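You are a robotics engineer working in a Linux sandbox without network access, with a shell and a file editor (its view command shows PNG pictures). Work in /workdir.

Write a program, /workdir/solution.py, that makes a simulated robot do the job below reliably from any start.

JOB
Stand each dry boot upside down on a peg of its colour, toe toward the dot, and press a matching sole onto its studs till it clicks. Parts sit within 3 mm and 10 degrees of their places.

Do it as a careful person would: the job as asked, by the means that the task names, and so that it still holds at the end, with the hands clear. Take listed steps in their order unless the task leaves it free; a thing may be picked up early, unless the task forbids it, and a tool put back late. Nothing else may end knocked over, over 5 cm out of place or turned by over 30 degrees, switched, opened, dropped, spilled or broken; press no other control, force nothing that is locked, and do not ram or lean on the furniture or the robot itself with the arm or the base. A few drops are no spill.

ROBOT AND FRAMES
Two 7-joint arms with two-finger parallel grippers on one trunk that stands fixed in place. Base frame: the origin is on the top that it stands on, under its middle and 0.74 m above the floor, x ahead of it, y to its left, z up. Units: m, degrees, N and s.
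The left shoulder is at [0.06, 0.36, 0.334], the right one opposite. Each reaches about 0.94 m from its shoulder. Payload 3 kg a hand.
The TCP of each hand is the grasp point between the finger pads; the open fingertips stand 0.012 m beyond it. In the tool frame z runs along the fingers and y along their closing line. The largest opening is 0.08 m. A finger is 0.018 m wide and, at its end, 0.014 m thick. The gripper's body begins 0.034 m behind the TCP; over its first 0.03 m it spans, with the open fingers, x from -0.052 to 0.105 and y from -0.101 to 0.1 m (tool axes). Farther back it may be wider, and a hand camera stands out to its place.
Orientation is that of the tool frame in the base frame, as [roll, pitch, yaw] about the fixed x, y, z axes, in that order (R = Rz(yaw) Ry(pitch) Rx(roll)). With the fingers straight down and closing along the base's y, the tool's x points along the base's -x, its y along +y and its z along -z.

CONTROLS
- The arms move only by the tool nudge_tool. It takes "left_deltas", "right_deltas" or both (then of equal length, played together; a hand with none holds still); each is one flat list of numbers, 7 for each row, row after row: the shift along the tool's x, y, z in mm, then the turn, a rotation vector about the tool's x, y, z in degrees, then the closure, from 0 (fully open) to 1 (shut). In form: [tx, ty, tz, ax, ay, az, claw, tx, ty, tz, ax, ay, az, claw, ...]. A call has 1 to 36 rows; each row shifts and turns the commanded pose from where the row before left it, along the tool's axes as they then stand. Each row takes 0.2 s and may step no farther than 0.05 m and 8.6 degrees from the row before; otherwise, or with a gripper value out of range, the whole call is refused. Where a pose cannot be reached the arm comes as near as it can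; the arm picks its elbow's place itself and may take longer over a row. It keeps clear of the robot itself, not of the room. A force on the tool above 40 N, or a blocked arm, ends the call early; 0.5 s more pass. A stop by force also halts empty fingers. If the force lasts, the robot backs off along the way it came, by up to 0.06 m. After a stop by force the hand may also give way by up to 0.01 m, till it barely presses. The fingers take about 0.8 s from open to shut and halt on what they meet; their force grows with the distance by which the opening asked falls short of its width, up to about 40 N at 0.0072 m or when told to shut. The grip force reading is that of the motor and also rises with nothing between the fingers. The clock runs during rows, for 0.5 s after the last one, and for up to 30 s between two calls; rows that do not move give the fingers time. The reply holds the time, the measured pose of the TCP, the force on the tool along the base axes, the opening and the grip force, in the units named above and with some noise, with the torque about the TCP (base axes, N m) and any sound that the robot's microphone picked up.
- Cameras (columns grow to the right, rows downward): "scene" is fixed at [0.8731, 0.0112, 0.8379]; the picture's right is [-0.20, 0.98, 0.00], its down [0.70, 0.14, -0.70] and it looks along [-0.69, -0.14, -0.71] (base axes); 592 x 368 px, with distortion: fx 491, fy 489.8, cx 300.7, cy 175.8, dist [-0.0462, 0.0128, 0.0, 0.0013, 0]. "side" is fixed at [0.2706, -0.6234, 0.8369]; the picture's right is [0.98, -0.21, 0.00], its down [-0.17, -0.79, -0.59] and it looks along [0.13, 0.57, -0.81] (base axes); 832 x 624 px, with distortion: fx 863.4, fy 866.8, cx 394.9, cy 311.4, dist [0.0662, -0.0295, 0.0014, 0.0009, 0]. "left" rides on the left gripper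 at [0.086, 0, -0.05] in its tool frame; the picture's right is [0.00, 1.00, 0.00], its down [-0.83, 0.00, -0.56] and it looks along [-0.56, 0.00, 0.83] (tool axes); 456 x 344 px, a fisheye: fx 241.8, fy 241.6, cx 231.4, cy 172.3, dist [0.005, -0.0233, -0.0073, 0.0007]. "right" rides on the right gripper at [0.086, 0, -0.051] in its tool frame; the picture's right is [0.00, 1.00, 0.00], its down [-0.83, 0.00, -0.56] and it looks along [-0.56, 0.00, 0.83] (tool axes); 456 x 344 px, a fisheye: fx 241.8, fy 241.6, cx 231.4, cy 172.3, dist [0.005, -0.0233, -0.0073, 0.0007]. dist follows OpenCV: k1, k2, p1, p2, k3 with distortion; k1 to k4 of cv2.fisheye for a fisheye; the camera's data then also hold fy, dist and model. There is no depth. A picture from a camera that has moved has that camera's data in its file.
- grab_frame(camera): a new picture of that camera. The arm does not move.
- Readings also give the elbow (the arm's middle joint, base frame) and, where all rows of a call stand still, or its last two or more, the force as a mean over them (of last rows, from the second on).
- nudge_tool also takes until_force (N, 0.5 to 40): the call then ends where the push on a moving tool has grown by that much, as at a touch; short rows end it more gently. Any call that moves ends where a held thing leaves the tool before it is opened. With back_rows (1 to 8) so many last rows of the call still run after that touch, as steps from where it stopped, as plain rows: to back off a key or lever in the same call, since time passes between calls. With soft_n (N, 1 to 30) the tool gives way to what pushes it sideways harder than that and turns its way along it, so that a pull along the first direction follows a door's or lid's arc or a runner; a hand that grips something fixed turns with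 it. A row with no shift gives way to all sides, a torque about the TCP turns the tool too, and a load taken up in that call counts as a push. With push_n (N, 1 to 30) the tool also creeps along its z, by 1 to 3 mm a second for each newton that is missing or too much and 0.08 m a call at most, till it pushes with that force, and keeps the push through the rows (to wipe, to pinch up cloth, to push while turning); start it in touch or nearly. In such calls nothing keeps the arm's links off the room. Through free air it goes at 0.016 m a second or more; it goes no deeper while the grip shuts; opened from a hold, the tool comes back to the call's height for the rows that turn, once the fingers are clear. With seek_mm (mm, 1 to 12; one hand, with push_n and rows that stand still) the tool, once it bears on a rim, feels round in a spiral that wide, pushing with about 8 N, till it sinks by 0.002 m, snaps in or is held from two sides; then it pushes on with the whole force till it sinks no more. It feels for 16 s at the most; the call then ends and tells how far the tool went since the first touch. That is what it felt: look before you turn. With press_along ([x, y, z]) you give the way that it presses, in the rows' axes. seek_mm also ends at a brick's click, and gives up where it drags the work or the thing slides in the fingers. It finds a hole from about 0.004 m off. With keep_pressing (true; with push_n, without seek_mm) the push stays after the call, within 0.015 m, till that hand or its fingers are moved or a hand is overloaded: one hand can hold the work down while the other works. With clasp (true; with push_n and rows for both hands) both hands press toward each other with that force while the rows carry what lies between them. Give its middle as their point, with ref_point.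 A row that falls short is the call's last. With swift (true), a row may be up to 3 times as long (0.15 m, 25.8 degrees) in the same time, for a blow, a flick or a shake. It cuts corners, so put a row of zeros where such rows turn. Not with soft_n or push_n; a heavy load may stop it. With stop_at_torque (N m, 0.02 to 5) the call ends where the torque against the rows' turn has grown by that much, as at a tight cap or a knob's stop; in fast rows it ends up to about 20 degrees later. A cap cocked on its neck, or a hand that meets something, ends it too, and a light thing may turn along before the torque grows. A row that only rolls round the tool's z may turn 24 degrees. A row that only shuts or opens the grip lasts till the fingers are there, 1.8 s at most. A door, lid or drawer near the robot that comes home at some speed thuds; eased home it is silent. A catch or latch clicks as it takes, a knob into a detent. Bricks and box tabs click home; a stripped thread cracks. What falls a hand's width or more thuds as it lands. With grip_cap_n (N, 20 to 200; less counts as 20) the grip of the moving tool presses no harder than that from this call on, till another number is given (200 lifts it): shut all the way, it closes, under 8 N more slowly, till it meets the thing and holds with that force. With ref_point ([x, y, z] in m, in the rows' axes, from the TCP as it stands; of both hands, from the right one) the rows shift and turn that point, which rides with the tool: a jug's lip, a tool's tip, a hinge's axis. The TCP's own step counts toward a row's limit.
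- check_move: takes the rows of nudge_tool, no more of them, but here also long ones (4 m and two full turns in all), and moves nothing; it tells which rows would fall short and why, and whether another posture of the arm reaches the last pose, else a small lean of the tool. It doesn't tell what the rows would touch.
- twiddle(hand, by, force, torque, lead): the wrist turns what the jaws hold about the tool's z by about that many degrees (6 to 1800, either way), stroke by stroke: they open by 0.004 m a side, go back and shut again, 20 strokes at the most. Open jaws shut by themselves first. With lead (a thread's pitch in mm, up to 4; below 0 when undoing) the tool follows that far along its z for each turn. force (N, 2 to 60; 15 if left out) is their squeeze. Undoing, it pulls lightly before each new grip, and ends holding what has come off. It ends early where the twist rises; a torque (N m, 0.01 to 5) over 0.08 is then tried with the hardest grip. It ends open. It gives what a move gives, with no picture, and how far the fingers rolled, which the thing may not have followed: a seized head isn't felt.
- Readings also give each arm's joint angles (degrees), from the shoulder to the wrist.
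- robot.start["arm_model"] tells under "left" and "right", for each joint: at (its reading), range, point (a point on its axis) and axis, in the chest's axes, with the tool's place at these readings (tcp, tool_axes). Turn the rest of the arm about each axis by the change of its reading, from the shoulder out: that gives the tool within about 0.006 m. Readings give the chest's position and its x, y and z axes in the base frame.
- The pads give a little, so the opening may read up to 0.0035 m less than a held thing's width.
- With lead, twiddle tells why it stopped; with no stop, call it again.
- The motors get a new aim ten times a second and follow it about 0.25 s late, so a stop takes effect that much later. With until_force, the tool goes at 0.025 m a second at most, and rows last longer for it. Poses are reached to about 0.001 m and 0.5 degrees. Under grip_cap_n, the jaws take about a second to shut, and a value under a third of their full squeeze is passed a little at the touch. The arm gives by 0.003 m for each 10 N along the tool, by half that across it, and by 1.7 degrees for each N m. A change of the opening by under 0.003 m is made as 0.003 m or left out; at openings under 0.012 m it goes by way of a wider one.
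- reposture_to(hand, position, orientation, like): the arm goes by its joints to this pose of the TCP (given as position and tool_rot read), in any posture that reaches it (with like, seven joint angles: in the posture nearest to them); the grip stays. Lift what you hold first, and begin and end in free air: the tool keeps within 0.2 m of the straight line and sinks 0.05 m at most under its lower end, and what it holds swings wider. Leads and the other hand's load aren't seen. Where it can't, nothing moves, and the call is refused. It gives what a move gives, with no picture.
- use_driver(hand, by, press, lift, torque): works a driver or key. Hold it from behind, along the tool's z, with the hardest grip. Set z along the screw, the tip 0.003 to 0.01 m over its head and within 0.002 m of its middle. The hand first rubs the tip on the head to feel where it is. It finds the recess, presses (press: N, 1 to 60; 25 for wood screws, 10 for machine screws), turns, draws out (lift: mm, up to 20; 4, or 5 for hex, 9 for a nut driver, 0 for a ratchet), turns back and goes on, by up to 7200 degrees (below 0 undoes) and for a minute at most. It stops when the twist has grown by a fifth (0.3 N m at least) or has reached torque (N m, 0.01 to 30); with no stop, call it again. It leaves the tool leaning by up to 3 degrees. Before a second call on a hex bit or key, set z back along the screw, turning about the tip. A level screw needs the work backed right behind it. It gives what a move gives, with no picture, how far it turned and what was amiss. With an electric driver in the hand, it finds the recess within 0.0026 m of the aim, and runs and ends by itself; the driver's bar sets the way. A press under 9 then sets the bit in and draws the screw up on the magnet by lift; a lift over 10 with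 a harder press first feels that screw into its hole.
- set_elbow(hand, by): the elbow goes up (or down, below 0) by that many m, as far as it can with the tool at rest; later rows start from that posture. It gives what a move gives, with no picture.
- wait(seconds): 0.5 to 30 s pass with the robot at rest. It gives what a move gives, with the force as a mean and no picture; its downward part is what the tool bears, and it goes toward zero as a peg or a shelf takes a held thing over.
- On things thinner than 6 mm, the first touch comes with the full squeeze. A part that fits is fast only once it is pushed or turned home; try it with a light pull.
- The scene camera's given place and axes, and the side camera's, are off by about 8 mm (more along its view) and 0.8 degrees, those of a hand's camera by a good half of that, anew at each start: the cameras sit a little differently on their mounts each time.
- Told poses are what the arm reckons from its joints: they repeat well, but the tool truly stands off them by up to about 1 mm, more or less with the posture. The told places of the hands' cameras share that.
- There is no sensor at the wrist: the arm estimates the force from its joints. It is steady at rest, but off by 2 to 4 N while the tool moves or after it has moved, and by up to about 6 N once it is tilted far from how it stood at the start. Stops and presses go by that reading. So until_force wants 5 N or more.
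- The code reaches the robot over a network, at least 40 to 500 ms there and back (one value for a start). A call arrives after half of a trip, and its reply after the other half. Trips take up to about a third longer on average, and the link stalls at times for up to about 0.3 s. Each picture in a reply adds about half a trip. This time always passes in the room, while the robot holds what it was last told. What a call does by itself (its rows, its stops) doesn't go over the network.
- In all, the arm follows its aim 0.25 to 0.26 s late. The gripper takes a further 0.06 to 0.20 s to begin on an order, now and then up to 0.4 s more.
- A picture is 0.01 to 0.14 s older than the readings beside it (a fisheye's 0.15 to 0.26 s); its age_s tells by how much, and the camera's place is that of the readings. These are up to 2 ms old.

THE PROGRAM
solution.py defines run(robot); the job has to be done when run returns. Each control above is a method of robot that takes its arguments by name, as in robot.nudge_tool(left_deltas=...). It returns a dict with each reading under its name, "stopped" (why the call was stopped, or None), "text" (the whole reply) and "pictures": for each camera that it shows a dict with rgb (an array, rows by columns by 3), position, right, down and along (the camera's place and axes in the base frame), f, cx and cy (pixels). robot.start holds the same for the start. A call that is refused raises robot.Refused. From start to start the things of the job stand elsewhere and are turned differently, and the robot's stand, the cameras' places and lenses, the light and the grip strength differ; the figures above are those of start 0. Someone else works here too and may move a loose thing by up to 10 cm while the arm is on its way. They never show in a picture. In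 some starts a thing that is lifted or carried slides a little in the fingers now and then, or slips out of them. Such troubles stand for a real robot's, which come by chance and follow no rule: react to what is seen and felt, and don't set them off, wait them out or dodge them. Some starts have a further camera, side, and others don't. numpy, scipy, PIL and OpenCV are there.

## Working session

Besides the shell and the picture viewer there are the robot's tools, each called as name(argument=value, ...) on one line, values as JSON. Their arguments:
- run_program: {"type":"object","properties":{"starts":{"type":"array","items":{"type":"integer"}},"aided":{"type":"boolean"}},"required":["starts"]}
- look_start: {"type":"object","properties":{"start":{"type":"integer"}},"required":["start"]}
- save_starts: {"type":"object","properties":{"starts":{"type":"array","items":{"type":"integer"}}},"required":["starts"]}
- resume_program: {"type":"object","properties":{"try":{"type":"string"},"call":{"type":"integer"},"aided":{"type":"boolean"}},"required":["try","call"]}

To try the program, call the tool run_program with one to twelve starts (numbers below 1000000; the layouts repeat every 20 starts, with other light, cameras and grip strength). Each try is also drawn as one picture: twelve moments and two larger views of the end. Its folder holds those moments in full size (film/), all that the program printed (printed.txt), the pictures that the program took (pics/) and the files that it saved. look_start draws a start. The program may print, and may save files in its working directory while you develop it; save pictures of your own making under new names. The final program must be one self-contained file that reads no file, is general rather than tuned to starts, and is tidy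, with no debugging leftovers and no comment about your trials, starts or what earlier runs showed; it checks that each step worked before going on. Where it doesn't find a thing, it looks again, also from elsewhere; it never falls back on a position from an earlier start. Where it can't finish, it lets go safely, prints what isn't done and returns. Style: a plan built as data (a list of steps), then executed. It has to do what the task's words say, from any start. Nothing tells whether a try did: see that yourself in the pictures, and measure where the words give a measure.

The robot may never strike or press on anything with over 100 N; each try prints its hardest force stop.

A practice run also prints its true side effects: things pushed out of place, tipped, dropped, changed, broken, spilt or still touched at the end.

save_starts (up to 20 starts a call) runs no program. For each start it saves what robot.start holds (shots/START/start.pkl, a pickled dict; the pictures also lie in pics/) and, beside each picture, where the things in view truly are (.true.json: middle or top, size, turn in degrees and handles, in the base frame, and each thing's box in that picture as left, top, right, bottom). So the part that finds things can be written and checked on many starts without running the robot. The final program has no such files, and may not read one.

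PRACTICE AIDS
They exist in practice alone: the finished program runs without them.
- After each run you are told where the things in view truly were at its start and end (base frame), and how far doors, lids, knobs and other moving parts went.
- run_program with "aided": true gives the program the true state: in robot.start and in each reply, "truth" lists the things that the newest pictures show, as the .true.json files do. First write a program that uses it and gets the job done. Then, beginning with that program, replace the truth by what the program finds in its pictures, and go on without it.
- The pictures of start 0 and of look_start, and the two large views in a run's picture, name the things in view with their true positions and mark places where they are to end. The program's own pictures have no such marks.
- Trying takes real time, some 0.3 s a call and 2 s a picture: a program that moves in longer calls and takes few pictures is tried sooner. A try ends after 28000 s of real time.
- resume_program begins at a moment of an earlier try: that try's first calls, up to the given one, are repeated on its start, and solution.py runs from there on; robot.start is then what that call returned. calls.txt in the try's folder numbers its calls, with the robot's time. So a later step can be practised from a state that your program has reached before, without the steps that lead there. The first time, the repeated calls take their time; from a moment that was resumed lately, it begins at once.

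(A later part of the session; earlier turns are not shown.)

```bash
cd /workdir && cat dev/p5_room.py dev/p6_hand.py
```

```text
# ---------------------------------------------------------------- the room and the way through it

MAT_TOP, BLOCK_TOP, PEG_TOP = 0.009, 0.034, 0.070
MAT_HALF, BLOCK_HALF = np.array([0.100, 0.250]), np.array([0.042, 0.092])
PEG_X, DOT_X, PEG_YS = -0.012, 0.020, (-0.066, -0.022, 0.022, 0.066)
SEAT = {BLUE: 0.0563, PINK: 0.0473}
STUD = 0.005


class Trouble(Exception):
    """A step did not work out."""


class NoWay(Trouble):
    """An arm could not be brought to a pose."""


class Moved(Trouble):
    """The block, or a part on it, is not where it was."""


class Part:
    """A boot or a sole: where it was last seen and how well, and the peg that it has gone to."""

    def __init__(self, kind, pose, quality=1.0):
        self.kind, self.pose, self.quality, self.peg = kind, pose, quality, None

    @property
    def middle(self):
        return carry(self.pose, self.kind.middle)


class Room:
    """The things on the table. The block's frame lies on its top, with x from the pegs toward the dots."""

    def __init__(self):
        self.mat, self.block, self.colours, self.parts = None, None, None, []

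    def peg(self, index):
        """The frame at the foot of a peg."""
        return self.block @ frame(pos=[PEG_X, PEG_YS[index], 0])

    def loose(self, kind=None):
        return [part for part in self.parts if part.peg is None and kind in (None, part.kind)]

    def at_pegs(self):
        return [part for part in self.parts if part.peg is not None]

    def mounted(self, kind):
        """The parts of a kind that are in their places, by peg."""
        return {part.peg: part for part in self.at_pegs() if part.kind is kind}

    def tops(self):
        """The uppermost part at each peg that has one."""
        return list({part.peg: part for part in sorted(self.at_pegs(), key=lambda part: not part.kind.is_boot)}.values())

    def place_for(self, kind, peg):
        """The pose in which a part is to end at a peg."""
        if kind.is_boot:
            return self.peg(peg) @ frame(turn(X, 180), SEAT[kind] * Z)
        boot = BOOT_FOR[self.colours[peg]]
        return self.peg(peg) @ frame(pos=[boot.joints.mean() - kind.joints.mean(), 0, SEAT[boot]])

    def move_block(self, block):
        for part in self.at_pegs():
            part.pose = block @ inverse(self.block) @ part.pose
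        self.block = block

    @staticmethod
    def outline(parts):
        return np.vstack([carry_balls(part.pose, part.kind.balls) for part in parts] + [np.zeros((0, 4))])

    def support(self, point):
        """The height of the flat top that lies under a point."""
        for pose, half in ((self.block, BLOCK_HALF), (self.mat, MAT_HALF)):
            if np.all(np.abs(carry(inverse(pose), point)[:2]) < half):
                return pose[2, 3]
        return 0.0

    def fixed_distance(self, points):
        near = [points[..., 2], points[..., 0] + 0.26,
                box_distance(points, [-0.1, -0.85, 0], [0.25, 0.3, 0.26]),
                np.maximum(np.hypot(points[..., 0], points[..., 1]) - 0.051, points[..., 2] - 0.05),
                rod_distance(points, [0, 0, 0], [0, 0, 0.06], 0.042),
                box_distance(points, [-0.027, 0, 0.093], [0.098, 0.023, 0.009]) - 0.005,
                rod_distance(points, [-0.005, 0, 0.1], [-0.16, 0, 0.8], 0.027)]
        if self.block is None:
            return np.min(near + [points[..., 2] - 0.11], 0)
        on_block = carry(inverse(self.block), points)
        near += [box_distance(carry(inverse(self.mat), points), -0.02 * Z, np.r_[MAT_HALF + 0.001, 0.02]),
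                 box_distance(on_block, -0.02 * Z, np.r_[BLOCK_HALF + 0.001, 0.02])]
        near += [rod_distance(on_block, [PEG_X, y, 0], [PEG_X, y, PEG_TOP - BLOCK_TOP - 0.003], 0.005) for y in PEG_YS]
        return np.min(near, 0)

    def is_open(self, point, eye):
        """Whether nothing fixed, and no part at a peg, hides a place from an eye."""
        line = point + np.arange(0.008, min(0.2, np.linalg.norm(eye - point)), 0.004)[:, None] * unit(eye - point)
        return np.all(self.fixed_distance(line) > 0) and np.all(ball_distance(line, self.outline(self.at_pegs())) > 0)

    def clearance(self, outline, skip=(), others=()):
        """For each stack of balls, its distance from the room, from the parts not skipped and from other balls."""
        things = np.vstack([self.outline([part for part in self.parts if part not in skip]), *others])
        points = outline[..., :3]
        return (np.minimum(self.fixed_distance(points), ball_distance(points, things)) - outline[..., 3]).min(-1)


def hand_outline(opening, load=None):
    """Balls round a hand in the tool's frame; load is a held part's kind and its pose in that frame."""
    held = [] if load is None else [carry_balls(load[1], load[0].balls)]
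    return np.vstack([HAND_BALLS, finger_balls(opening)] + held)


BODY, BARE = len(HAND_BALLS), len(hand_outline(0))
BEST_MERIT, GOOD_MERIT, FAIR_MERIT = 265, 235, 215


class Planner:
    """Postures and paths of one arm among the things of the room and the balls round the other arm."""

    def __init__(self, arm, room, outline, others, skip, shunned):
        self.arm, self.room, self.outline, self.others = arm, room, outline, others
        self.skip, self.shunned = skip, shunned

    def hand_clearance(self, poses):
        outline = carry_balls(poses, self.outline)
        guard = self.arm.guard_distance(outline[..., :BARE, :3]) - outline[..., :BARE, 3]
        body = ball_distance(outline[..., :BODY, :3], self.room.outline(self.room.at_pegs())) - outline[..., :BODY, 3] - 0.005
        return np.min([self.room.clearance(outline, self.skip, [self.others, self.arm.column]), guard.min(-1), body.min(-1)], 0)

    def link_clearance(self, joints):
        """How far the links are from the room and from the arm's own body, each less a margin."""
        links = self.arm.outline(joints)
        far = np.concatenate([links[:, 10:], carry_balls(self.arm.reach(joints), HAND_BALLS)], 1)
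        own = np.linalg.norm(far[:, 3:, None, :3] - links[:, None, :7, :3], axis=-1) - far[:, 3:, None, 3] - links[:, None, :7, 3]
        column = ball_distance(links[:, 7:, :3], self.arm.column) - links[:, 7:, 3]
        outside = self.room.clearance(links[:, 3:], self.skip, [self.others]) - 0.008
        return outside, np.minimum(own.min((1, 2)) - 0.026, column.min(1) - 0.045)

    def postures(self, pose, near=None, pull=0.25):
        """The clear postures at a pose and their merits, best first."""
        joints = self.arm.postures(pose, 2.0)
        joints = joints[self.arm.slack(joints) > 4]
        if not len(joints):
            return joints, np.zeros(0)
        outside, own = self.link_clearance(joints)
        agility, elbow = self.arm.agility(joints), self.arm.outline(joints)[:, 8, 2]
        merit = (3 * np.minimum(self.arm.slack(joints), 16) + 1000 * np.minimum(outside, 0.04) + 1000 * np.minimum(own, 0.025)
                 + 430 * np.minimum(agility, 0.07) + 200 * elbow
                 - 0.3 * np.abs(joints[:, 2]) - 0.4 * np.maximum(np.abs(joints[:, 4]) - 90, 0))
        if near is not None:
            merit = merit - pull * np.abs(joints - near).max(1)
        order = [i for i in np.argsort(-merit) if min(outside[i], own[i], agility[i] - 0.012) > 0]
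        return joints[order], merit[order]

    def follow(self, poses, near=None, pull=0.25):
        """Merit and joint angles for poses that the arm can go through one after the other, or None."""
        if self.hand_clearance(np.array(poses)).min() < 0:
            return None
        if any(np.all(np.less(gap(pose, bad), (0.01, 20))) for pose in poses for bad in self.shunned):
            return None
        options = []
        for pose in poses:
            options.append(self.postures(pose, None if options else near, pull))
            if not len(options[-1][0]):
                return None
        best = None
        for first, merit in zip(*options[0]):
            chain = [first]
            for (joints, _), a, b in zip(options[1:], poses, poses[1:]):
                change = np.abs(joints - chain[-1]).max(1)
                distance, angle = gap(a, b)
                if change.min() > 8 + 400 * distance + 1.5 * angle:
                    break
                chain.append(joints[change.argmin()])
            else:
                best = merit, chain
                break
        return best

    def move_test(self, ends, widest):
        """A test for even joint moves that asks for more clearance, up to the widest, the farther they are from both ends."""
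        tips = self.arm.reach(ends)
        outside, own = self.link_clearance(ends)
        at_ends = np.minimum(outside, self.hand_clearance(tips))

        @functools.lru_cache(None)
        def clear(a, b):
            joints = np.linspace(a, b, 3 + int(np.abs(np.subtract(a, b)).max() / 3))
            poses = self.arm.reach(joints)
            away = cdist(poses[:, :3, 3], tips[:, :3, 3])
            wanted = np.minimum((np.minimum(0.6 * at_ends, at_ends - 0.001) + 4 * widest * away).min(1), widest)
            if np.any(self.hand_clearance(poses) < wanted):
                return False
            outside, from_self = self.link_clearance(joints)
            return np.all(outside > wanted) and from_self.min() > min(own.min(), 0) - 0.002

        return clear

    def plain_route(self, start, goal, clear):
        """The shortest of the routes that go straight, or up, over by at most one bend, and down; or None."""
        def raised(joints):
            found, pose = [joints], self.arm.reach(np.array(joints))
            for lift in (0.08 * Z, 0.16 * Z, 0.12 * Z + 0.06 * X):
                options = self.postures(shifted(pose, lift), joints, pull=3)[0]
                found += [tuple(options[0])] if len(options) else []
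            return found

        def length(path):
            joints = np.array(path)
            return (np.linalg.norm(np.diff(joints[:, :6], axis=0), axis=1).sum()
                    + 200 * np.linalg.norm(np.diff(self.arm.reach(joints)[:, :3, 3], axis=0), axis=1).sum())

        if clear(start, goal):
            return [start, goal]
        legs = [(a, b) for a in raised(start) if clear(start, a) for b in raised(goal) if clear(b, goal)]
        random = np.random.default_rng(0)
        paths = [[start, a, b, goal] for a, b in legs]
        for _ in range(150):
            a, b = legs[random.integers(len(legs))] if legs else (start, goal)
            via = np.add(a, b) / 2 + random.normal(size=7) * [25, 25, 25, 25, 30, 35, 30]
            paths.append([start, a, tuple(np.clip(via, self.arm.low + 8, self.arm.high - 8)), b, goal])
        return next((path for path in sorted(paths, key=length) if all(map(clear, path, path[1:]))), None)

    def searched_route(self, start, goal, clear):
        """A route from growing trees of clear moves from both ends till they meet; or None."""
        random, trees = np.random.default_rng(0), [[[start]], [[goal]]]
        for attempt in range(1500):
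            tree, other = trees[attempt % 2], trees[1 - attempt % 2]
            aim = random.uniform(self.arm.low + 8, self.arm.high - 8)
            branch = tree[cdist([aim], [path[-1] for path in tree]).argmin()]
            tip = tuple(branch[-1] + unit(aim - branch[-1]) * min(random.uniform(8, 60), np.linalg.norm(aim - branch[-1])))
            if clear(branch[-1], tip):
                tree.append(branch + [tip])
                facing = other[cdist([tip], [path[-1] for path in other]).argmin()]
                if clear(tip, facing[-1]):
                    path = tree[-1] + facing[::-1]
                    path, short = path[::-1] if attempt % 2 else path, [0]
                    while short[-1] < len(path) - 1:
                        short.append(next(i for i in range(len(path) - 1, short[-1], -1) if clear(path[short[-1]], path[i])))
                    return [path[i] for i in short]
        return None

    def route(self, start, goal):
        """Postures between which the joints can move evenly from start to goal."""
        for widest, way in itertools.product((0.025, 0.01), (self.plain_route, self.searched_route)):
            path = way(tuple(start), tuple(goal), self.move_test(np.array([start, goal]), widest))
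            if path:
                return [np.array(b) for a, b in zip(path, path[1:]) if a != b] or [goal]
        raise NoWay("no route was found")

    def pieces(self, start, goal):
        """An even joint move cut into pieces along which the tool goes nearly straight, and has room to go straight."""
        poses = self.arm.reach(np.linspace(start, goal, 12))
        tips = poses[:, :3, 3]
        stray = rod_distance(tips, tips[0], tips[-1] + 1e-6, 0).max()
        room = self.hand_clearance(np.array([between(poses[0], poses[-1], share) for share in np.linspace(0, 1, 12)]))
        level = tips[:, 2].min() > min(tips[0, 2], tips[-1, 2]) - 0.025
        if stray < 0.004 or stray < 0.12 and level and room.min() >= min(0.02, room[0], room[-1]) - 0.003:
            return [goal]
        return self.pieces(start, (start + goal) / 2) + self.pieces((start + goal) / 2, goal)


# ---------------------------------------------------------------- the hands

WIDEST = 0.08
PLAY = 0.005


class Hand:
    """One arm with its gripper and its camera."""

    def __init__(self, cell, name):
        self.cell, self.name, self.side = cell, name, 1 if name == "left" else -1
        start = cell.readings
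        self.arm = Arm(start["arm_model"][name], frame(np.array(start["chest axes"]).T, start["chest position"]))
        picture = start["pictures"][name]
        axes = Rotation.from_matrix(np.c_[picture["right"], picture["down"], picture["along"]]).as_matrix()
        self.camera = Camera(inverse(self.pose) @ frame(axes, picture["position"]))
        self.closure = 1 - self.opening / WIDEST
        self.part, self.grip, self.hold, self.grip_width = None, None, None, 0.0
        self.shunned = []
        self.home = frame(turn(Z, 20 * self.side) @ DOWN, [0.44, 0.52 * self.side, 0.36])
        self.home_joints = self.planner(others=np.zeros((0, 4))).postures(self.home)[0][0]

    def reading(self, what):
        return self.cell.readings[f"{self.name}_{what}"]

    @property
    def pose(self):
        return frame(Rotation.from_euler("xyz", self.reading("tool_rot"), degrees=True).as_matrix(), self.reading("position"))

    @property
    def joints(self):
        return np.array(self.reading("joint angles"))

    @property
    def opening(self):
        return self.reading("opening")

    @property
    def other(self):
        return next(hand for hand in self.cell.hands if hand is not self)

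    def own_outline(self, opening=None):
        return hand_outline(opening or self.opening, self.part and (self.part.kind, self.hold))

    def outline(self, joints=None, own=None):
        """Balls round the whole arm, as it stands or in another posture."""
        pose = self.pose if joints is None else self.arm.reach(joints)
        return np.vstack([self.arm.column, self.arm.outline(self.joints if joints is None else joints),
                          carry_balls(pose, self.own_outline() if own is None else own)])

    def planner(self, own=None, others=None, skip=()):
        return Planner(self.arm, self.cell.room, self.own_outline() if own is None else own,
                       self.other.outline() if others is None else others, skip, self.shunned)

    def planner_alone(self, own=None, skip=()):
        """A planner for the time when the other arm is parked."""
        return self.planner(own, self.other.outline(self.other.home_joints), skip)

    def order(self, rows, **options):
        """Play rows of shift (mm) and turn (degrees) at the present closure; tells why they stopped, if they did."""
        for first in range(0, len(rows), 36):
            deltas = [float(value) for row in rows[first:first + 36] for value in (*row, self.closure)]
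            if self.cell.ask("nudge_tool", **{self.name + "_deltas": deltas}, **options):
                break
        return self.cell.readings["stopped"]

    def move(self, target, step=0.02, **options):
        """Go to a pose in a straight line."""
        distance, angle = gap(self.pose, target)
        count = max(1, math.ceil(distance / step), math.ceil(angle / 6))
        poses = [between(self.pose, target, share) for share in np.linspace(0, 1, count + 1)]
        rows = [untwist(inverse(a) @ b) * np.repeat([1000, 180 / math.pi], 3) for a, b in zip(poses, poses[1:])]
        return self.order(rows + [np.zeros(6)], **options)

    def settle(self, target, within=0.0005, step=0.02):
        """Go to a pose through free air and work off what the joints fall short by."""
        for _ in range(5):
            if self.move(target, step, until_force=12):
                raise Trouble(f"the {self.name} hand met something on its way")
            distance, angle = gap(self.pose, target)
            if distance < within and angle < 0.5 + 300 * within:
                return
        if distance > within + 0.002:
            raise Trouble(f"the {self.name} arm does not get to its place")

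    def swing(self, joints, pose, halvings=4):
        """One even move of the joints; one that the robot refuses is made in two halves."""
        angles = Rotation.from_matrix(pose[:3, :3]).as_euler("xyz", degrees=True)
        try:
            if self.cell.ask("reposture_to", hand=self.name, position=pose[:3, 3].tolist(),
                             orientation=angles.tolist(), like=joints.tolist()):
                raise Trouble(f"the {self.name} arm was stopped on its way")
        except NoWay:
            if not halvings:
                raise
            half = (self.joints + joints) / 2
            self.swing(half, self.arm.reach(half), halvings - 1)
            self.swing(joints, pose, halvings - 1)

    def go(self, target, joints):
        """Go to a pose and posture by the joints, on a way that keeps clear of everything.

        A pose that is not reached is shunned for the rest of the step."""
        planner = self.planner()
        with contextlib.suppress(NoWay):
            for _ in range(3):
                route = planner.route(self.joints, joints)
                for leg in [piece for a, b in zip([self.joints] + route, route) for piece in planner.pieces(a, b)]:
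                    self.swing(leg, target if np.array_equal(leg, joints) else self.arm.reach(leg))
                    if np.abs(self.joints - leg).max() > 25:
                        break
                if np.all(np.less(gap(self.pose, target), (0.005, 3))):
                    return
        self.shunned.append(target)
        raise NoWay(f"no clear way for the {self.name} arm")

    def open(self, width):
        self.closure = 1 - min(width, WIDEST) / WIDEST
        self.order([np.zeros(6)])

    def shut(self, force):
        self.closure = 1.0
        self.order([np.zeros(6)], grip_cap_n=force)

    def look(self):
        self.cell.ask("wait", seconds=0.5)
        picture = self.cell.robot.grab_frame(camera=self.name)["pictures"][self.name]
        return View(picture, self.pose, self.opening, self.camera)

    def best_view(self, poses, near=None, dislike=3.0):
        """Merit, pose and joint angles of the handiest of some poses, the earlier ones preferred; or None."""
        planner, found = self.planner_alone(), []
        for rank, pose in enumerate(poses):
            if any(merit > BEST_MERIT - dislike * rank for merit, _, _ in found):
                break
            room = planner.hand_clearance(pose)
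            reached = room > 0.008 and planner.follow([pose], *((self.joints, 0.25) if near is None else (near, 2)))
            if reached:
                found.append((reached[0] - dislike * rank - 1000 * max(0.02 - room, 0), pose, reached[1][0]))
        return max(found, key=lambda option: option[0], default=None)

    def view(self, poses, near=None):
        """A list with a picture from one of the poses, or an empty list if none can be had."""
        found = self.best_view(poses, near)
        if found is None:
            return []
        self.other.park()
        try:
            self.go(*found[1:])
        except NoWay as trouble:
            print(f"a view was left out: {trouble}")
            return []
        return [self.look()]

    def park(self):
        if gap(self.pose, self.home)[0] > 0.01:
            self.go(self.home, self.home_joints)

    def take(self, part, grip):
        """Shut on a part that lies between the fingers, which centres and squares it."""
        self.shut(30 if part.kind.is_boot else 200)
        if abs(self.opening - grip.width) > 0.004:
            self.open(grip.width + 2 * PLAY)
            raise Trouble(f"the fingers missed the {part.kind.name}")
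        off = untwist(inverse(self.pose) @ part.pose @ grip.pose)
        self.hold = twist(off * [1, 0, 1, 1, 1, 0]) @ inverse(grip.pose)
        self.part, self.grip, self.grip_width = part, grip, self.opening
        if part in self.cell.room.parts:
            self.cell.room.parts.remove(part)

    def release(self, play=PLAY):
        """Open the fingers a little; the part that they held is returned with its pose."""
        part, self.part = self.part, None
        part.pose = self.pose @ self.hold
        self.open(self.grip_width + 2 * play)
        return part

    def check_grip(self):
        if self.part and self.opening < 0.6 * self.grip_width:
            part, self.part = self.part, None
            below = carry(self.pose @ self.hold, part.kind.middle) * [1, 1, 0]
            self.cell.room.parts.append(Part(part.kind, frame(part.kind.rests[0], below + (self.cell.room.support(below) + 0.005) * Z)))
            raise Trouble(f"the {part.kind.name} slipped out of the {self.name} hand")


def viewpoint(target, distance, azimuth, elevation):
    """The tool's pose that points its camera at a target."""
    rot = turn(Z, azimuth) @ turn(Y, elevation - 56) @ DOWN
    return frame(rot, target - rot @ (distance * np.array([-0.56, 0, 0.83]) + CAMERA_IN_TOOL))


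class Cell:
    """The robot, its latest readings and what is known of the room."""

    def __init__(self, robot):
        self.robot, self.readings, self.clicked = robot, robot.start, False
        self.room, self.overviews, self.tried = Room(), 0, []
        self.hands = [Hand(self, name) for name in HANDS]

    def ask(self, control, **arguments):
        """Call a control; tells why it was stopped, if it was."""
        try:
            self.readings = getattr(self.robot, control)(**arguments)
        except self.robot.Refused as refusal:
            raise NoWay(f"{control} was refused: {refusal}") from refusal
        self.clicked |= any(word in str(self.readings.get("heard")) for word in ("snap", "click"))
        for hand in self.hands:
            hand.check_grip()
        return self.readings["stopped"]
```

```bash
cd /workdir && cat dev/p7_find.py dev/p8_parts.py
```

```text
# ---------------------------------------------------------------- finding the mat, the block and its marks

PLAN_CORNER, PLAN_GRAIN, PLAN_SIZE = np.array([0.0, -0.55]), 0.002, (320, 550)
MARKS = np.array([[x, y, 0] for x in (DOT_X, PEG_X) for y in PEG_YS])
MARK_RADII = np.repeat([0.005, 0.008], len(PEG_YS))


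def balance(camera, views):
    """Take the mat, the one big bluish thing before the robot, for the camera's grey."""
    tints = []
    for view in views:
        pixels = view.project(np.mgrid[0.16:0.5:0.005, -0.3:0.3:0.005, MAT_TOP:1].reshape(3, -1).T)[None]
        tints.append(sample(view.raw_tint, pixels)[0][sample(view.free, pixels)[0] > 0])
    tints = np.vstack(tints)
    camera.white = np.median(tints[tints[:, 1] > np.percentile(tints[:, 1], 85) - 0.05], 0)


def ground_plan(views, colour, z):
    """Seen from above, how much each place at a height has a colour, as a mean over the views."""
    grid = np.mgrid[:PLAN_SIZE[0], :PLAN_SIZE[1]].transpose(1, 2, 0) * PLAN_GRAIN + PLAN_CORNER
    grid = np.dstack([grid, np.full(PLAN_SIZE, z)])
    total, count = np.zeros(PLAN_SIZE), 1e-3
    for view in views:
        pixels = view.project(grid)
        weight = sample(view.free, pixels) / np.sum((grid - view.eye) ** 2, -1) ** 2
        total, count = total + weight * sample(view.likeness(colour), pixels), count + weight
    return (total / count).astype(np.float32)


def on_plan(plan, points):
    return sample(plan, (points[..., 1::-1] - PLAN_CORNER[::-1]) / PLAN_GRAIN)


def best_overlay(layers, pose):
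    """The level pose near a given one at which weighted points score highest on their plans, and that score."""
    steps = np.mgrid[-3:4, -3:4, -3:4].reshape(3, -1).T
    for size in (0.004, 0.0015, 0.0005):
        poses = np.array([shifted(pose, [size * x, size * y, 0]) @ frame(turn(Z, 300 * size * yaw)) for x, y, yaw in steps])
        score = sum(on_plan(plan, carry_balls(poses, points)) @ points[:, 3] for plan, points in layers)
        pose = poses[score.argmax()]
    return pose, score.max()


def border(half):
    """Points just within a rectangle's sides, weighing 1 in all, and just without, weighing -1."""
    corners = np.array([[1, 1, 0], [1, -1, 0], [-1, -1, 0], [-1, 1, 0], [1, 1, 0]])
    return np.vstack([balls(a * np.r_[half + out, 0], b * np.r_[half + out, 0], -np.sign(out) / 160, 20)
                      for out in (-0.004, -0.0015, 0.0015, 0.004) for a, b in zip(corners, corners[1:])])


def rectangle(plan, half, z):
    """The middle and the turn at which a rectangle best fills a patch of the plan, with y along its length."""
    size = int(2.4 * half.max() / PLAN_GRAIN) | 1
    offsets = (np.mgrid[:size, :size].transpose(1, 2, 0) - size // 2) * PLAN_GRAIN
    found = []
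    for yaw in range(-90, 90, 5):
        beyond = (np.abs(offsets @ turn(Z, yaw)[:2, :2]) - half).max(-1)
        inside, around = beyond < 0, (beyond > 0) & (beyond < 0.02)
        score = cv2.filter2D(plan, -1, (inside / inside.sum() - around / around.sum()).astype(np.float32), borderType=cv2.BORDER_CONSTANT)
        place = np.array(np.unravel_index(score.argmax(), score.shape)) * PLAN_GRAIN + PLAN_CORNER
        found.append((score.max(), frame(turn(Z, yaw), np.r_[place, z])))
    return max(found, key=lambda option: option[0])[1]


def find_mat(views):
    plan = np.maximum(ground_plan(views, "mat", MAT_TOP), ground_plan(views, "blue", MAT_TOP))
    pose, score = best_overlay([(plan, border(MAT_HALF))], rectangle(plan, MAT_HALF, MAT_TOP))
    if score < 0.15:
        raise Trouble("the mat was not found")
    return pose


def rough_blocks(views):
    """The two frames, half a turn apart, that the block may have."""
    wood, blue, pink = (ground_plan(views, colour, BLOCK_TOP) for colour in ("wood", "blue", "pink"))
    marked = cv2.GaussianBlur(np.maximum(blue, pink), (0, 0), 1.5)
    spots = np.c_[MARKS, np.full(len(MARKS), 0.25)]
    pose, score = best_overlay([(wood, border(BLOCK_HALF)), (marked, spots)], rectangle(wood, BLOCK_HALF, BLOCK_TOP))
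    if score < 0.3:
        raise Trouble("the peg block was not found")
    return [pose, pose @ frame(turn(Z, 180), (PEG_X + DOT_X) * X)]


def peg_colours(block, views):
    dots = carry(block, MARKS[:len(PEG_YS)])
    bluer = sum(sample(view.likeness("blue") - view.likeness("pink"), view.project(dots)[None])[0] for view in views)
    return ["blue" if value > 0 else "pink" for value in bluer]


def strongest(view, likeness, centre, reach):
    """The middle of the strongest spot within reach of a level place."""
    offsets = np.mgrid[-24:25, -24:25, 0:1][..., 0].transpose(1, 2, 0) * 0.001
    patch = cv2.GaussianBlur(sample(likeness, view.project(centre + offsets)), (0, 0), 4)
    patch = patch * (np.linalg.norm(offsets, axis=-1) < reach)
    return centre + offsets.reshape(-1, 3)[patch.argmax()] if patch.max() > 0.15 else centre


def fit_marks(block, views, camera=None, yaw_spread=5.0):
    """Fit the block's frame, and the camera's mount if one is given, to the rims of the dots and rings.

    Returns the frame and, for each mark, the share of its rim that lies where it should."""
    start, values = block, np.zeros(11)
    spread = np.r_[0.01, 0.01, 0.001 if camera else 0.0004, math.radians(yaw_spread), 0.0003, [0.006] * 3, [0.01] * 3]
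    free = 11 if camera else 5

    def place(values):
        if camera:
            camera.mount = camera.told_mount @ twist(values[5:])
        return shifted(start, values[:3]) @ twist([0, 0, 0, 0, 0, values[3]])

    def misses(values, rims):
        block = place(values)
        return np.concatenate([np.linalg.norm(view.on_level(pixels, block[2, 3]) - carry(block, MARKS[index]), axis=1)
                               - MARK_RADII[index] - values[4] for view, pixels, index in rims])

    likenesses = [view.likeness("mark") for view in views]
    for reach, scale in ((0.004, 0.006), (0.004, 0.0015), (0.002, 0.0004), (0.0012, 0.0003)):
        rims = []
        for view, likeness in zip(views, likenesses):
            centres = carry(block, MARKS)
            if camera and scale > 0.005:
                coloured = np.maximum(view.likeness("blue"), view.likeness("pink"))
                centres = [strongest(view, coloured, centre, 0.017) for centre in centres]
            found = [view.disc_edges(likeness, centre, radius, reach) for centre, radius in zip(centres, MARK_RADII)]
            rims.append((view, np.vstack(found), np.repeat(np.arange(len(MARKS)), [len(pixels) for pixels in found])))
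        if sum(len(rim[1]) for rim in rims) < 12:
            return start, np.zeros(len(MARKS))

        def residuals(some):
            miss = misses(np.r_[some, values[free:]], rims) / scale
            return np.r_[miss / np.sqrt(1 + miss ** 2), some / spread[:free]]

        values[:free] = least_squares(residuals, values[:free], x_scale=spread[:free], max_nfev=20).x
        block = place(values)
    fitting = np.abs(misses(values, rims)) < 0.0006
    return block, np.bincount(np.concatenate([rim[2] for rim in rims]), fitting, len(MARKS)) / (28 * len(views))


# ---------------------------------------------------------------- finding the loose parts

LIKELY, SURE = 0.3, 0.5
NEAR = 0.035


def nearest_views(views, room, point, count=3):
    """The views, nearest first, in which nothing hides a place."""
    around = point + 0.008 * np.vstack([np.eye(3), -np.eye(3)])
    views = [view for view in views if view.sees(around).all() and room.is_open(point, view.eye)]
    return sorted(views, key=lambda view: np.linalg.norm(view.eye - point))[:count]


def sightings(kind, views, room):
    """Places with a spot of about the part's colour and size, the plainest first."""
    plan = ground_plan(views, kind.colour, 0.016 if kind.is_boot else 0.009)
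    spots = cv2.GaussianBlur(plan, (0, 0), 3.5) - cv2.GaussianBlur(plan, (0, 0), 11)
    peaks = np.argwhere((spots == cv2.dilate(spots, np.ones((17, 17)))) & (spots > 0.1))
    places = [np.r_[peak * PLAN_GRAIN + PLAN_CORNER, 0] for peak in sorted(peaks, key=lambda peak: -spots[tuple(peak)])]
    places = [place + (room.support(place) + 0.008) * Z for place in places]
    return [place for place in places if room.fixed_distance(place) > 0 and np.hypot(place[0] - 0.06, abs(place[1]) - 0.36) > 0.08]


def spread_at_rest(pose, across, height, tilt, yaw):
    """A prior's spread in the part's axes, from that in the room's."""
    upward = pose[2, :3] ** 2
    return np.r_[across + (height - across) * upward, tilt + (yaw - tilt) * upward]


def standing_out(kind, pose, views):
    """How much more the part's outline holds of its colour than a band round it does, on the whole and anywhere."""
    values = []
    for view in views:
        mask, likeness = kind.silhouette(pose, view), view.likeness(kind.colour)
        away = cv2.distanceTransform(1 - mask, cv2.DIST_L2, 3)
        inside = likeness[mask * view.free > 0]
        band = likeness[(away > 2.5) & (away < 3 + 0.005 / view.pixel_size(pose[:3, 3])) & (view.free > 0)]
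        if len(band) and len(inside):
            values.append(inside.mean() - (band.mean() + np.percentile(band, 93)) / 2)
    return np.mean(values) if values else 0.0


def identify(kind, place, views, room):
    """The pose of a part that rests near a place, from trying every way it can lie, and how well it fits."""
    likenesses = [view.likeness(kind.colour).astype(np.float32) for view in views]
    shifts = np.mgrid[-3:4, -3:4, 0:1].reshape(3, -1).T * 0.003
    yaws, found = np.arange(0, 360, 15), []
    for rest in kind.rests:
        height = room.support(place) - kind.lowest(frame(rest, -rest @ kind.middle))
        rots = turn(Z, yaws) @ rest
        points = ((kind.filling - kind.middle) @ rots.transpose(0, 2, 1))[:, None] + (shifts + [*place[:2], height])[:, None]
        score = sum(sample(likeness, view.project(points.reshape(-1, len(kind.filling), 3))).mean(1)
                    for view, likeness in zip(views, likenesses)).reshape(len(yaws), -1)
        best = score.max(1).argmax()
        far = np.abs((yaws - yaws[best] + 180) % 360 - 180) > 80
        for index in (best, (score.max(1) * far).argmax()):
            start = frame(rots[index], shifts[score[index].argmax()] + [*place[:2], height] - rots[index] @ kind.middle)
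            found.append(fit(kind, start, spread_at_rest(start, 6, 3, 8, 15), views, 0.005))
    pose, quality = max(found, key=lambda option: option[1])
    pose, quality = max([(pose, quality)] + [fit(kind, start, spread_at_rest(start, 3, 3, 8, 8), views) for start in likes(kind, pose)],
                        key=lambda option: option[1])
    on_edge = not kind.is_boot and abs(pose[2, 2]) < 0.7
    return pose, quality * ramp(standing_out(kind, pose, views), 0.1, 0.4) * (0.8 if on_edge else 1)


def likes(kind, pose):
    """A pose, and those in which a sole has nearly the same outline."""
    if kind.is_boot:
        return [pose]
    middle = frame(pos=0.0036 * Z)
    return [pose] + [pose @ middle @ frame(turn(axis, 180)) @ inverse(middle) for axis in (X, Y, Z)]


def laid_flat(kind, pose, room):
    """The pose set down on the top beneath it, if it is all but there."""
    middle = carry(pose, kind.middle)
    level = room.support(middle)
    if not kind.is_boot and pose[2, 2] > math.cos(math.radians(9)) and abs(pose[2, 3] - level) < 0.003:
        return frame(turn(Z, heading(pose[:3, 0])), np.r_[pose[:2, 3], level])
    sunk = level - kind.lowest(pose)
    return shifted(pose, sunk * Z) if 0 < sunk < 0.003 else pose


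def lying(kind, views, room):
    """The parts of a kind that lie about and are not yet known."""
    def unexplained():
        return [view.without(room.at_pegs() + room.loose(kind)) for view in views]

    for place in sightings(kind, unexplained(), room)[:5]:
        seen = nearest_views(unexplained(), room, place)
        if seen:
            pose, quality = identify(kind, place, seen, room)
            yield Part(kind, laid_flat(kind, pose, room), quality)


def caught(kind, views, room):
    """The parts of a kind that hang at a peg without having been put there."""
    for peg in range(4):
        place = room.place_for(kind, peg)
        seen = nearest_views(views, room, place[:3, 3] + 0.012 * Z, 2)
        if seen and sum(part.peg == peg for part in room.parts) == (0 if kind.is_boot else 1):
            starts = [place @ frame(turn(Z, yaw)) for yaw in range(0, 360, 20)] if kind.is_boot else [shifted(place, STUD * Z)]
            start = max(starts, key=lambda start: standing_out(kind, start, seen))
            if standing_out(kind, start, seen) > 0.2:
                pose, quality = fit(kind, start, (4, 4, 4, 10, 10, 15), seen, 0.006)
                yield Part(kind, pose, quality * ramp(standing_out(kind, pose, seen), 0.1, 0.4))


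def take_stock(room, views, doubted=None):
    """Bring the list of loose parts up to date; a doubted one and its like close by are measured anew."""
    for part in room.loose():
        seen = nearest_views(views, room, part.middle, 2)
        again = doubted and part.kind is doubted.kind and np.linalg.norm(part.middle - doubted.middle) < NEAR
        if again or seen and standing_out(part.kind, part.pose, seen) < 0.1:
            room.parts.remove(part)
    for kind in KINDS:
        for part in itertools.chain(caught(kind, views, room), lying(kind, views, room)):
            known = [old.middle for old in room.parts if old.kind is kind]
            if part.quality > LIKELY and all(np.linalg.norm(part.middle - middle) > 0.012 for middle in known):
                room.parts.append(part)
```

```bash
cd /workdir && cat dev/p9_grip.py; cat dev/spy.py dev/devrun.py dev/build.sh dev/data.py dev/sub.py
```

```text
# ---------------------------------------------------------------- grips, and which hand uses which

Grip = collections.namedtuple("Grip", "pose width cost")
Pick = collections.namedtuple("Pick", "merit hand grip joints")
Drag = collections.namedtuple("Drag", "merit hand tool shift joints")


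def final_grip(kind):
    """The grip by the sides in which a part goes onto its place, the camera behind the heel."""
    if kind.is_boot:
        return Grip(frame(turn(Z, 180), [kind.joints.mean(), 0, -0.001]), kind.width, 0)
    return Grip(frame(DOWN, [-0.001, 0, 0.0135]), kind.width, 0)


@functools.lru_cache(None)
def all_grips(kind):
    """Grips from every side, as the tool's pose in the part's frame."""
    if kind.is_boot:
        shaft, foot = 1.42 * kind.width * Z, kind.joints.mean() * X + 0.005 * Z
        closings = [(X, shaft, kind.width + 0.0015, 0), (Y, shaft, kind.width, 5), (Y, foot, kind.width, 5),
                    (X, foot, 1.96 * kind.width, 25), (Z, (kind.height - STUD) / 2 * Z, kind.height + STUD, 50)]
        depths = (0.0045, 0.008)
    else:
        closings = [(Y, 0.0036 * Z, kind.width, 0), (X, 0.0036 * Z, kind.length, 20)]
        depths = (0.003, 0.007, 0.0099, 0.0115)
    grips = []
    for (axis, middle, width, cost), sign, angle in itertools.product(closings, (1, -1), range(0, 360, 15)):
        along = turn(axis, angle) @ np.roll(axis, 1)
        rot = np.c_[np.cross(sign * axis, along), sign * axis, along]
        for depth, aside in itertools.product(depths, (0, 0.005, -0.005)):
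            pose = frame(rot, middle - rot @ [aside, 0, depth])
            outline = carry_balls(pose, np.vstack([hand_outline(width + 2 * PLAY), finger_balls(width + 0.003)]))
            if (kind.distance(outline[:, :3]) - outline[:, 3]).min() > 0.0003:
                grips.append(Grip(pose, width, cost + 1500 * abs(aside) + 2e5 * (depth - 0.004) ** 2))
    return grips


@functools.lru_cache(None)
def giving_grips(kind):
    """The grips that leave room for the other hand to take the part by its final grip."""
    final = final_grip(kind)
    taker = np.vstack([carry_balls(backed(final.pose, back), hand_outline(final.width + 3 * PLAY)) for back in (0, 0.02)])
    grips = []
    for grip in all_grips(kind):
        giver = carry_balls(grip.pose, hand_outline(grip.width + 2 * PLAY))
        room = (ball_distance(giver[:, :3], taker) - giver[:, 3]).min()
        body = (ball_distance(giver[:BODY, :3], taker) - HAND_BALLS[:, 3]).min()
        if room > 0.002 and body > 0.006:
            grips.append(grip._replace(cost=grip.cost + 1500 * max(0.018 - body, 0)))
    return grips


def above(tool, back=0.05):
    """From a grip's pose, the pose at which the camera and not the fingers stands over the part."""
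    return tool @ frame(pos=[-0.068, 0, -back])


def plan_picks(hands, part, grips, count=1, beside=None):
    """The best ways to take a part up by one of the grips, as many for each hand as asked."""
    tools = np.array([part.pose @ grip.pose for grip in grips])
    costs = np.array([grip.cost for grip in grips]) + 0.4 * np.degrees(np.arccos(np.clip(-tools[:, 2, 2], -1, 1)))
    picks = []
    for hand in hands:
        body, found, tried = hand.planner_alone(HAND_BALLS, [part, beside]), [], set()
        for width in {grip.width for grip in grips}:
            planner = hand.planner_alone(hand_outline(width + 2 * PLAY), [part, beside])
            chosen = np.flatnonzero([grip.width == width for grip in grips] & (tools[:, 2, 2] < -0.6))
            if len(chosen):
                room = np.min([planner.hand_clearance(backed(tools[chosen], back)) for back in (0, 0.01, 0.02, 0.04)], 0)
                tight = 2000 * np.maximum(0.008 - body.hand_clearance(tools[chosen]), 0)
                found += [(costs[index] + more, index, planner) for index, more in zip(chosen[room > 0.0006], tight[room > 0.0006])]
        own = []
        for cost, index, planner in sorted(found, key=lambda option: option[:2]):
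            way = tuple(np.round(tools[index, :3, :3].ravel(), 2))
            if way in tried or sum(pick.merit > BEST_MERIT - cost for pick in own) >= count:
                continue
            tried.add(way)
            reached = planner.follow([backed(tools[index], 0.04), tools[index], shifted(tools[index], 0.06 * Z)])
            if reached:
                own.append(Pick(reached[0] - cost, hand, grips[index], reached[1][0]))
        picks += sorted(own, key=lambda pick: -pick.merit)[:count]
    return sorted(picks, key=lambda pick: -pick.merit)


def plan_peg(hand, kind, pegs):
    """The merit and number of the peg that a hand serves best with a part in its final grip, or None."""
    room, grip, found = hand.cell.room, final_grip(kind), []
    for peg in pegs:
        tool = room.place_for(kind, peg) @ grip.pose
        planner = hand.planner_alone(hand_outline(grip.width), [part for part in room.parts if part.peg == peg])
        reached = planner.follow([backed(tool, 0.06), tool])
        if reached and planner.follow([above(tool, 0.06)]):
            found.append((reached[0], peg))
    return max(found, default=None)


def plan_meeting(giver, kind, hold, width):
    """Where a part that one hand holds can be handed over: its pose there and both arms' joint angles, or None."""
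    taker, grip, mat = giver.other, final_grip(kind), giver.cell.room.mat
    to_giver, to_taker = -hold[2, :3], -grip.pose[:3, 2]
    across = unit(to_giver - to_taker) * giver.side
    upward = unit(to_giver + to_taker + 0.01 * np.cross(across, X + Y + Z))
    upward = unit(upward - (upward @ across) * across)
    level = np.array([np.cross(across, upward), across, upward])
    rolls = (0, 20, -20) if to_giver @ to_taker > -0.8 else range(0, 360, 45)
    best = None
    for (forward, height), roll, yaw in itertools.product(((0.05, 0.15), (0.09, 0.19), (0.15, 0.2)), rolls, (0, 25, -25)):
        pose = frame(turn(Z, yaw) @ turn(Y, roll) @ level, [mat[0, 3] + forward, mat[1, 3] / 2, height])
        giving, taking = pose @ inverse(hold), pose @ grip.pose
        planner = giver.planner_alone(hand_outline(width, (kind, hold)))
        gives = planner.hand_clearance(giving) > 0.015 and planner.follow([giving, backed(giving, 0.06)])
        if not gives:
            continue
        planner = taker.planner(hand_outline(grip.width + 3 * PLAY), giver.outline(gives[1][0], hand_outline(width)))
        takes = planner.follow([backed(taking, 0.05), taking])
        if takes and (best is None or min(gives[0], takes[0]) - 100 * forward > best[0]):
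            best = min(gives[0], takes[0]) - 100 * forward, pose, gives[1][0], takes[1][0]
            if best[0] > GOOD_MERIT:
                break
    return best and best[1:]


def plan_fetch(cell, part, pegs, least=FAIR_MERIT):
    """How to get a part into its final grip from where it lies: the pick, whether it is then handed over, and the peg."""
    kind, found = part.kind, []
    at_peg = {hand: plan_peg(hand, kind, pegs) for hand in cell.hands}
    if kind.is_boot or part.pose[2, 2] > 0.999:
        for pick in plan_picks([hand for hand in cell.hands if at_peg[hand]], part, [final_grip(kind)]):
            found.append((min(pick.merit, at_peg[pick.hand][0]), pick, False, at_peg[pick.hand][1]))
    if all(option[0] < least for option in found) and (kind.is_boot or part.pose[2, 2] < 0.5):
        for pick in plan_picks([hand for hand in cell.hands if at_peg[hand.other]], part, giving_grips(kind)):
            found.append((min(pick.merit, at_peg[pick.hand.other][0]), pick, True, at_peg[pick.hand.other][1]))
    for merit, pick, handed, peg in sorted(found, key=lambda option: -option[0]):
        if merit >= least and (not handed or plan_meeting(pick.hand, kind, inverse(pick.grip.pose), pick.grip.width)):
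            return pick, handed, peg
    return None


def plan_put_down(hand, kind, hold, width, pegs=()):
    """A free place on the mat for a held part, if possible one from which it can be fetched: its pose and the joints."""
    cell, room = hand.cell, hand.cell.room
    spots = [carry(room.mat, [x, y, 0]) for x in (0.055, 0.0, -0.055) for y in np.arange(-0.21, 0.22, 0.035)]
    spots = [spot for spot in spots if room.clearance(np.r_[spot + 0.04 * Z, 0.0][None]) > 0.038 - 0.007
             and ball_distance(spot, room.outline(room.loose())) > 0.045]
    spots.sort(key=lambda spot: np.linalg.norm(spot[:2] - [0.4, 0.04 * hand.side]))
    rest = max(kind.rests, key=lambda rest: -(rest @ hold[2, :3])[2])
    planner, found = hand.planner_alone(hand_outline(width + 2 * PLAY)), []
    for spot, yaw in itertools.product(spots[:8], range(0, 360, 45)):
        pose = frame(turn(Z, yaw) @ rest, spot - turn(Z, yaw) @ rest @ kind.middle)
        pose = shifted(pose, (MAT_TOP - kind.lowest(pose)) * Z)
        tool = pose @ inverse(hold)
        tool = shifted(tool, np.clip(0.001 - planner.hand_clearance(tool), 0, 0.004) * Z)
        reached = planner.follow([shifted(tool, 0.06 * Z), tool, backed(tool, 0.04)], hand.joints)
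        if reached:
            found.append((reached[0], pose, tool, reached[1][0]))
    found.sort(key=lambda option: -option[0])
    best, ease = found[0] if found else None, 0
    for option in found[:30] if pegs else ():
        plan = plan_fetch(cell, Part(kind, option[1]), pegs)
        if plan and plan[0].merit > ease:
            best, ease = option, plan[0].merit
            if ease > GOOD_MERIT:
                break
    return best and best[2:]


@functools.lru_cache(None)
def fingertip_poses():
    """Poses of a shut hand, upright or leaning, whose lowest fingertip edge lies at the origin."""
    leans = [np.eye(3)] + [turn(turn(Z, way) @ X, lean) for lean in (8, 16, 24, 32) for way in range(0, 360, 45)]
    poses = []
    for lean, yaw in itertools.product(leans, range(0, 360, 10)):
        rot = lean @ turn(Z, yaw) @ DOWN
        tips = finger_balls(0)[:, :3] @ rot.T
        poses.append(frame(rot, 0.002 * Z - tips[tips[:, 2] < tips[:, 2].min() + 0.0005].mean(0)))
    return np.array(poses)


def plan_drag(cell, part, least=0):
    """How a fingertip can draw a sole that lies flat to a place where its grip has at least some merit, or None."""
    room, kind, level = cell.room, part.kind, cell.room.support(part.middle)
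    if kind.is_boot or abs(part.pose[2, 2]) < 0.98:
        return None
    tools = np.vstack([shifted(fingertip_poses(), carry(part.pose, share * kind.length * X) * [1, 1, 0] + (level + 0.007) * Z)
                       for share in (-0.35, 0, 0.35)])
    whole, body = (cell.hands[0].planner_alone(own, [part]).hand_clearance for own in (hand_outline(0), HAND_BALLS))
    tools, found = tools[np.minimum(whole(tools), whole(backed(tools, 0.04))) > 0.001], []
    for length, way in itertools.product((0.04, 0.07, 0.1), range(0, 360, 30) if len(tools) else ()):
        shift = length * turn(Z, way) @ X
        steps = np.linspace(0, 1, 9)[:, None] * shift
        swept = carry_balls(np.array([shifted(part.pose, step + 0.003 * Z) for step in steps[1:]]), kind.balls)
        end = part.middle + 1.3 * shift
        if (room.clearance(swept, [part], [hand.arm.column for hand in cell.hands]).min() < 0.002
                or abs(room.support(end) - level) > 0.002 or end[0] < min(0.09, part.middle[0]) - 0.001):
            continue
        free = np.min([body(shifted(tools, step)) for step in [*steps, shift + 0.03 * Z]], 0)
        drags = []
        for hand, index in itertools.product(cell.hands, np.argsort(0.005 * tools[:, 2, 2] - free)[:5]):
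            tool = tools[index]
            path = [backed(tool, 0.04)] + [shifted(tool, step) for step in (0 * shift, shift / 2, shift, shift + 0.04 * Z)]
            reached = hand.planner_alone(hand_outline(0), [part]).follow(path)
            if reached:
                drags.append(Drag(reached[0] + 3000 * min(free[index], 0.012), hand, tool, shift, reached[1][0]))
        if drags:
            picks = plan_picks(cell.hands, Part(kind, shifted(part.pose, shift)), all_grips(kind), beside=part)
            ease = min(picks[0].merit, GOOD_MERIT) if picks else 100 * np.mean(body(shifted(fingertip_poses(), end)) > 0)
            drag = max(drags, key=lambda drag: drag.merit)
            if ease > least:
                found.append((ease + 0.3 * drag.merit - 50 * length, drag))
    return max(found, key=lambda option: option[0])[1] if found else None


import pickle, time, builtins, traceback
np.set_printoptions(precision=4, suppress=True, linewidth=200)
OUT = open('trace.txt', 'w') if __name__ != '__main__' else None
def print(*a):
    builtins.print(*a, file=OUT, flush=True)
class Spy:
    def __init__(s, robot):
        s.r = robot; s.start = robot.start; s.Refused = robot.Refused; s.log = []; s.last = robot.start; s.tag = ''; s.times = {}; s.n = 0; s.calls = []
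    def __getattr__(s, name):
        def call(**kw):
            t0 = time.time()
            try: r = getattr(s.r, name)(**kw)
            except s.r.Refused as e:
                s.calls.append((name, kw, None))
                if 'hand' in kw: print('   @refused', kw['hand'], np.round(s.last[kw['hand'] + '_joint angles']).astype(int), np.round(kw['like']).astype(int), np.round(kw['position'], 3))
                else: print('   @refused', e)
                raise
            s.n += 1
            s.times.setdefault(name, []).append(time.time() - t0)
            s.calls.append((name, kw, {k: v for k, v in r.items() if k not in ('pictures', 'text')}))
            if name == 'grab_frame':
                cam = kw['camera']; d = dict(r['pictures'][cam]); d.update(cam=cam, tag=s.tag, truth=r.get('truth'), t=s.last['t'])
                for h in HANDS:
                    d[h + '_pose'] = frame(Rotation.from_euler('xyz', s.last[h + '_tool_rot'], degrees=True).as_matrix(), s.last[h + '_position'])
                    d[h + '_opening'] = s.last[h + '_opening']; d[h + '_q'] = np.array(s.last[h + '_joint angles'])
                d['state'] = dict(block=CELL.room.block, mat=CELL.room.mat, colours=CELL.room.colours, parts=[(p.kind.colour, p.pose, p.peg, p.quality) for p in CELL.room.parts],
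                                  cams=[(h.camera.mount, h.camera.white) for h in CELL.hands], held=[h.part and (h.part.kind.colour, h.hold) for h in CELL.hands])
                s.log.append(d)
            elif name != 'check_move':
                s.last = r
                if r['stopped'] and kw.get('until_force') != 6 or r.get('heard') not in (None, 'snap'): print('   @', r['t'], 'call', s.n, name, r['stopped'], r.get('heard'))
            return r
        return call
    def save(s):
        st = {k: v for k, v in s.start.items() if k != 'text'}
        pickle.dump(dict(start=st, log=s.log, calls=s.calls), open('log.pkl', 'wb'))
        print('times', {k: (len(v), round(sum(v) / len(v), 2)) for k, v in s.times.items()}, 'cpu', round(time.process_time()))
SPY = CELL = None
def TRACE(*a):
    print(' ', round(SPY.last['t']), len(SPY.log), *[np.round(x, 3 if np.abs(x).max() < 1.01 and len(x) == 3 else 2 if np.abs(x).max() < 1.01 else 1) if isinstance(x, np.ndarray) else x for x in a])
_run = run
_init = Cell.__init__
def _cell(self, robot):
    global CELL
    _init(self, robot); CELL = self
Cell.__init__ = _cell
def run(robot):
    global SPY
    SPY = Spy(robot)
    try: _run(SPY)
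    finally: SPY.save()
cd /workdir/dev; cat p1_geom.py p2_arm.py p3_see.py p4_fit.py p5_room.py p6_hand.py p7_find.py p8_parts.py p9_grip.py p10_job.py spy.py devrun.py > ../solution.py; python3 -m pyflakes ../solution.py 2>/dev/null; python3 -c "exec(open('/workdir/solution.py').read())"
import glob,os,sys
P="p1_geom p2_arm p3_see p4_fit p5_room p6_hand p7_find p8_parts p9_grip p10_job".split()
exec(''.join(open(f'/workdir/dev/{p}.py').read() for p in P if os.path.exists(f'/workdir/dev/{p}.py')))
import pickle,time
sys.path.insert(0,'/workdir/dev')
from mont import mont
np.set_printoptions(precision=4, suppress=True, linewidth=170)
def load(run):
    D=pickle.load(open(f'/workdir/runs/{run}/log.pkl','rb')); L=D['log']
    cell=Cell(type('R',(),{'start':D['start']})())
    truth={}
    for d in L:
        h=cell.hands[HANDS.index(d['cam'])]
        v=View(d,d[d['cam']+'_pose'],d[d['cam']+'_opening'],h.camera); v.tag=d['tag']; v.cam=d['cam']; v.d=d; d['view']=v
        for t in d['truth'] or []: truth[(t['name'],round(t['centre'][0],2),round(t['centre'][1],2))]=t
    return cell,[d['view'] for d in L],list(truth.values())
def loadcal(n):
    cell,V,T=load(f'010_start{n}'); c=pickle.load(open('/workdir/dev/cal10.pkl','rb'))[n]
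    for h,(m,w) in zip(cell.hands,c['cams']): h.camera.mount=m; h.camera.white=w
    cell.room.mat,cell.room.block,cell.room.colours=c['mat'],c['block'],c['col']
    return cell,V,T
KIND={k.colour:k for k in KINDS}
def draw(v,kind,pose,size=110,sc=2,edges=True):
    c=v.project(carry(pose,kind.middle))
    im=cv2.getRectSubPix(v.rgb,(size,size),tuple(map(float,c)))
    im=cv2.resize((255*(im/255)**0.8).astype(np.uint8),None,fx=sc,fy=sc,interpolation=cv2.INTER_CUBIC)
    f=lambda p:(p-c)*sc+size*sc/2-0.5
    for h in kind.hulls:
        cv2.polylines(im,[cv2.convexHull(np.round(16*f(v.project(carry(pose,h)))).astype(np.int32))],True,(255,255,0),1,cv2.LINE_AA,4)
    if edges:
        e,r,_=edge_rays(kind,pose,[v],0.002)
        for p in f(v.project(e+r*0.1)).round().astype(int):
            if 0<=p[0]<size*sc and 0<=p[1]<size*sc: im[p[1],p[0]]=(255,0,0)
    return im

def TRACE(*a,**k): pass
def state(run,i):
    """cell as it stood at picture i of a run, and all views"""
    D=pickle.load(open(f'/workdir/runs/{run}/log.pkl','rb')); L=D['log']
    cell=Cell(type('R',(),{'start':D['start']})()); d=L[i]; s=d['state']; room=cell.room
    room.block,room.mat,room.colours=s['block'],s['mat'],s['colours']
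    for c,pose,peg,q in s['parts']:
        p=Part(KIND[c],pose,q); p.peg=peg; room.parts.append(p)
    cell.readings=dict(cell.readings)
    for h,(m,w),held in zip(cell.hands,s['cams'],s['held']):
        h.camera.mount,h.camera.white=m,w; P=d[h.name+'_pose']
        cell.readings.update({h.name+'_position':P[:3,3],h.name+'_tool_rot':Rotation.from_matrix(P[:3,:3]).as_euler('xyz',degrees=True),h.name+'_joint angles':d[h.name+'_q'],h.name+'_opening':d[h.name+'_opening']})
        if held: h.part=Part(KIND[held[0]],P@held[1]); h.hold=held[1]; h.grip_width=d[h.name+'_opening']
    V=[]
    for d in L:
        v=View(d,d[d['cam']+'_pose'],d[d['cam']+'_opening'],cell.hands[HANDS.index(d['cam'])].camera); v.d=d; V.append(v)
    return cell,V
def sub(p,*pairs):
    p='/workdir/dev/'+p; s=open(p).read()
    for a,b in pairs:
        assert s.count(a)==1,(p,a,s.count(a))
        s=s.replace(a,b)
    open(p,'w').write(s)
def func(p,name,new):
    """replace a top-level function"""
    import re
    p='/workdir/dev/'+p; s=open(p).read()
    m=re.search(r'^def '+name+r'\(.*?(?=^\S|\Z)',s,re.S|re.M); assert m,name
    open(p,'w').write(s[:m.start()]+new.strip('\n')+'\n\n\n'+s[m.end():])
```

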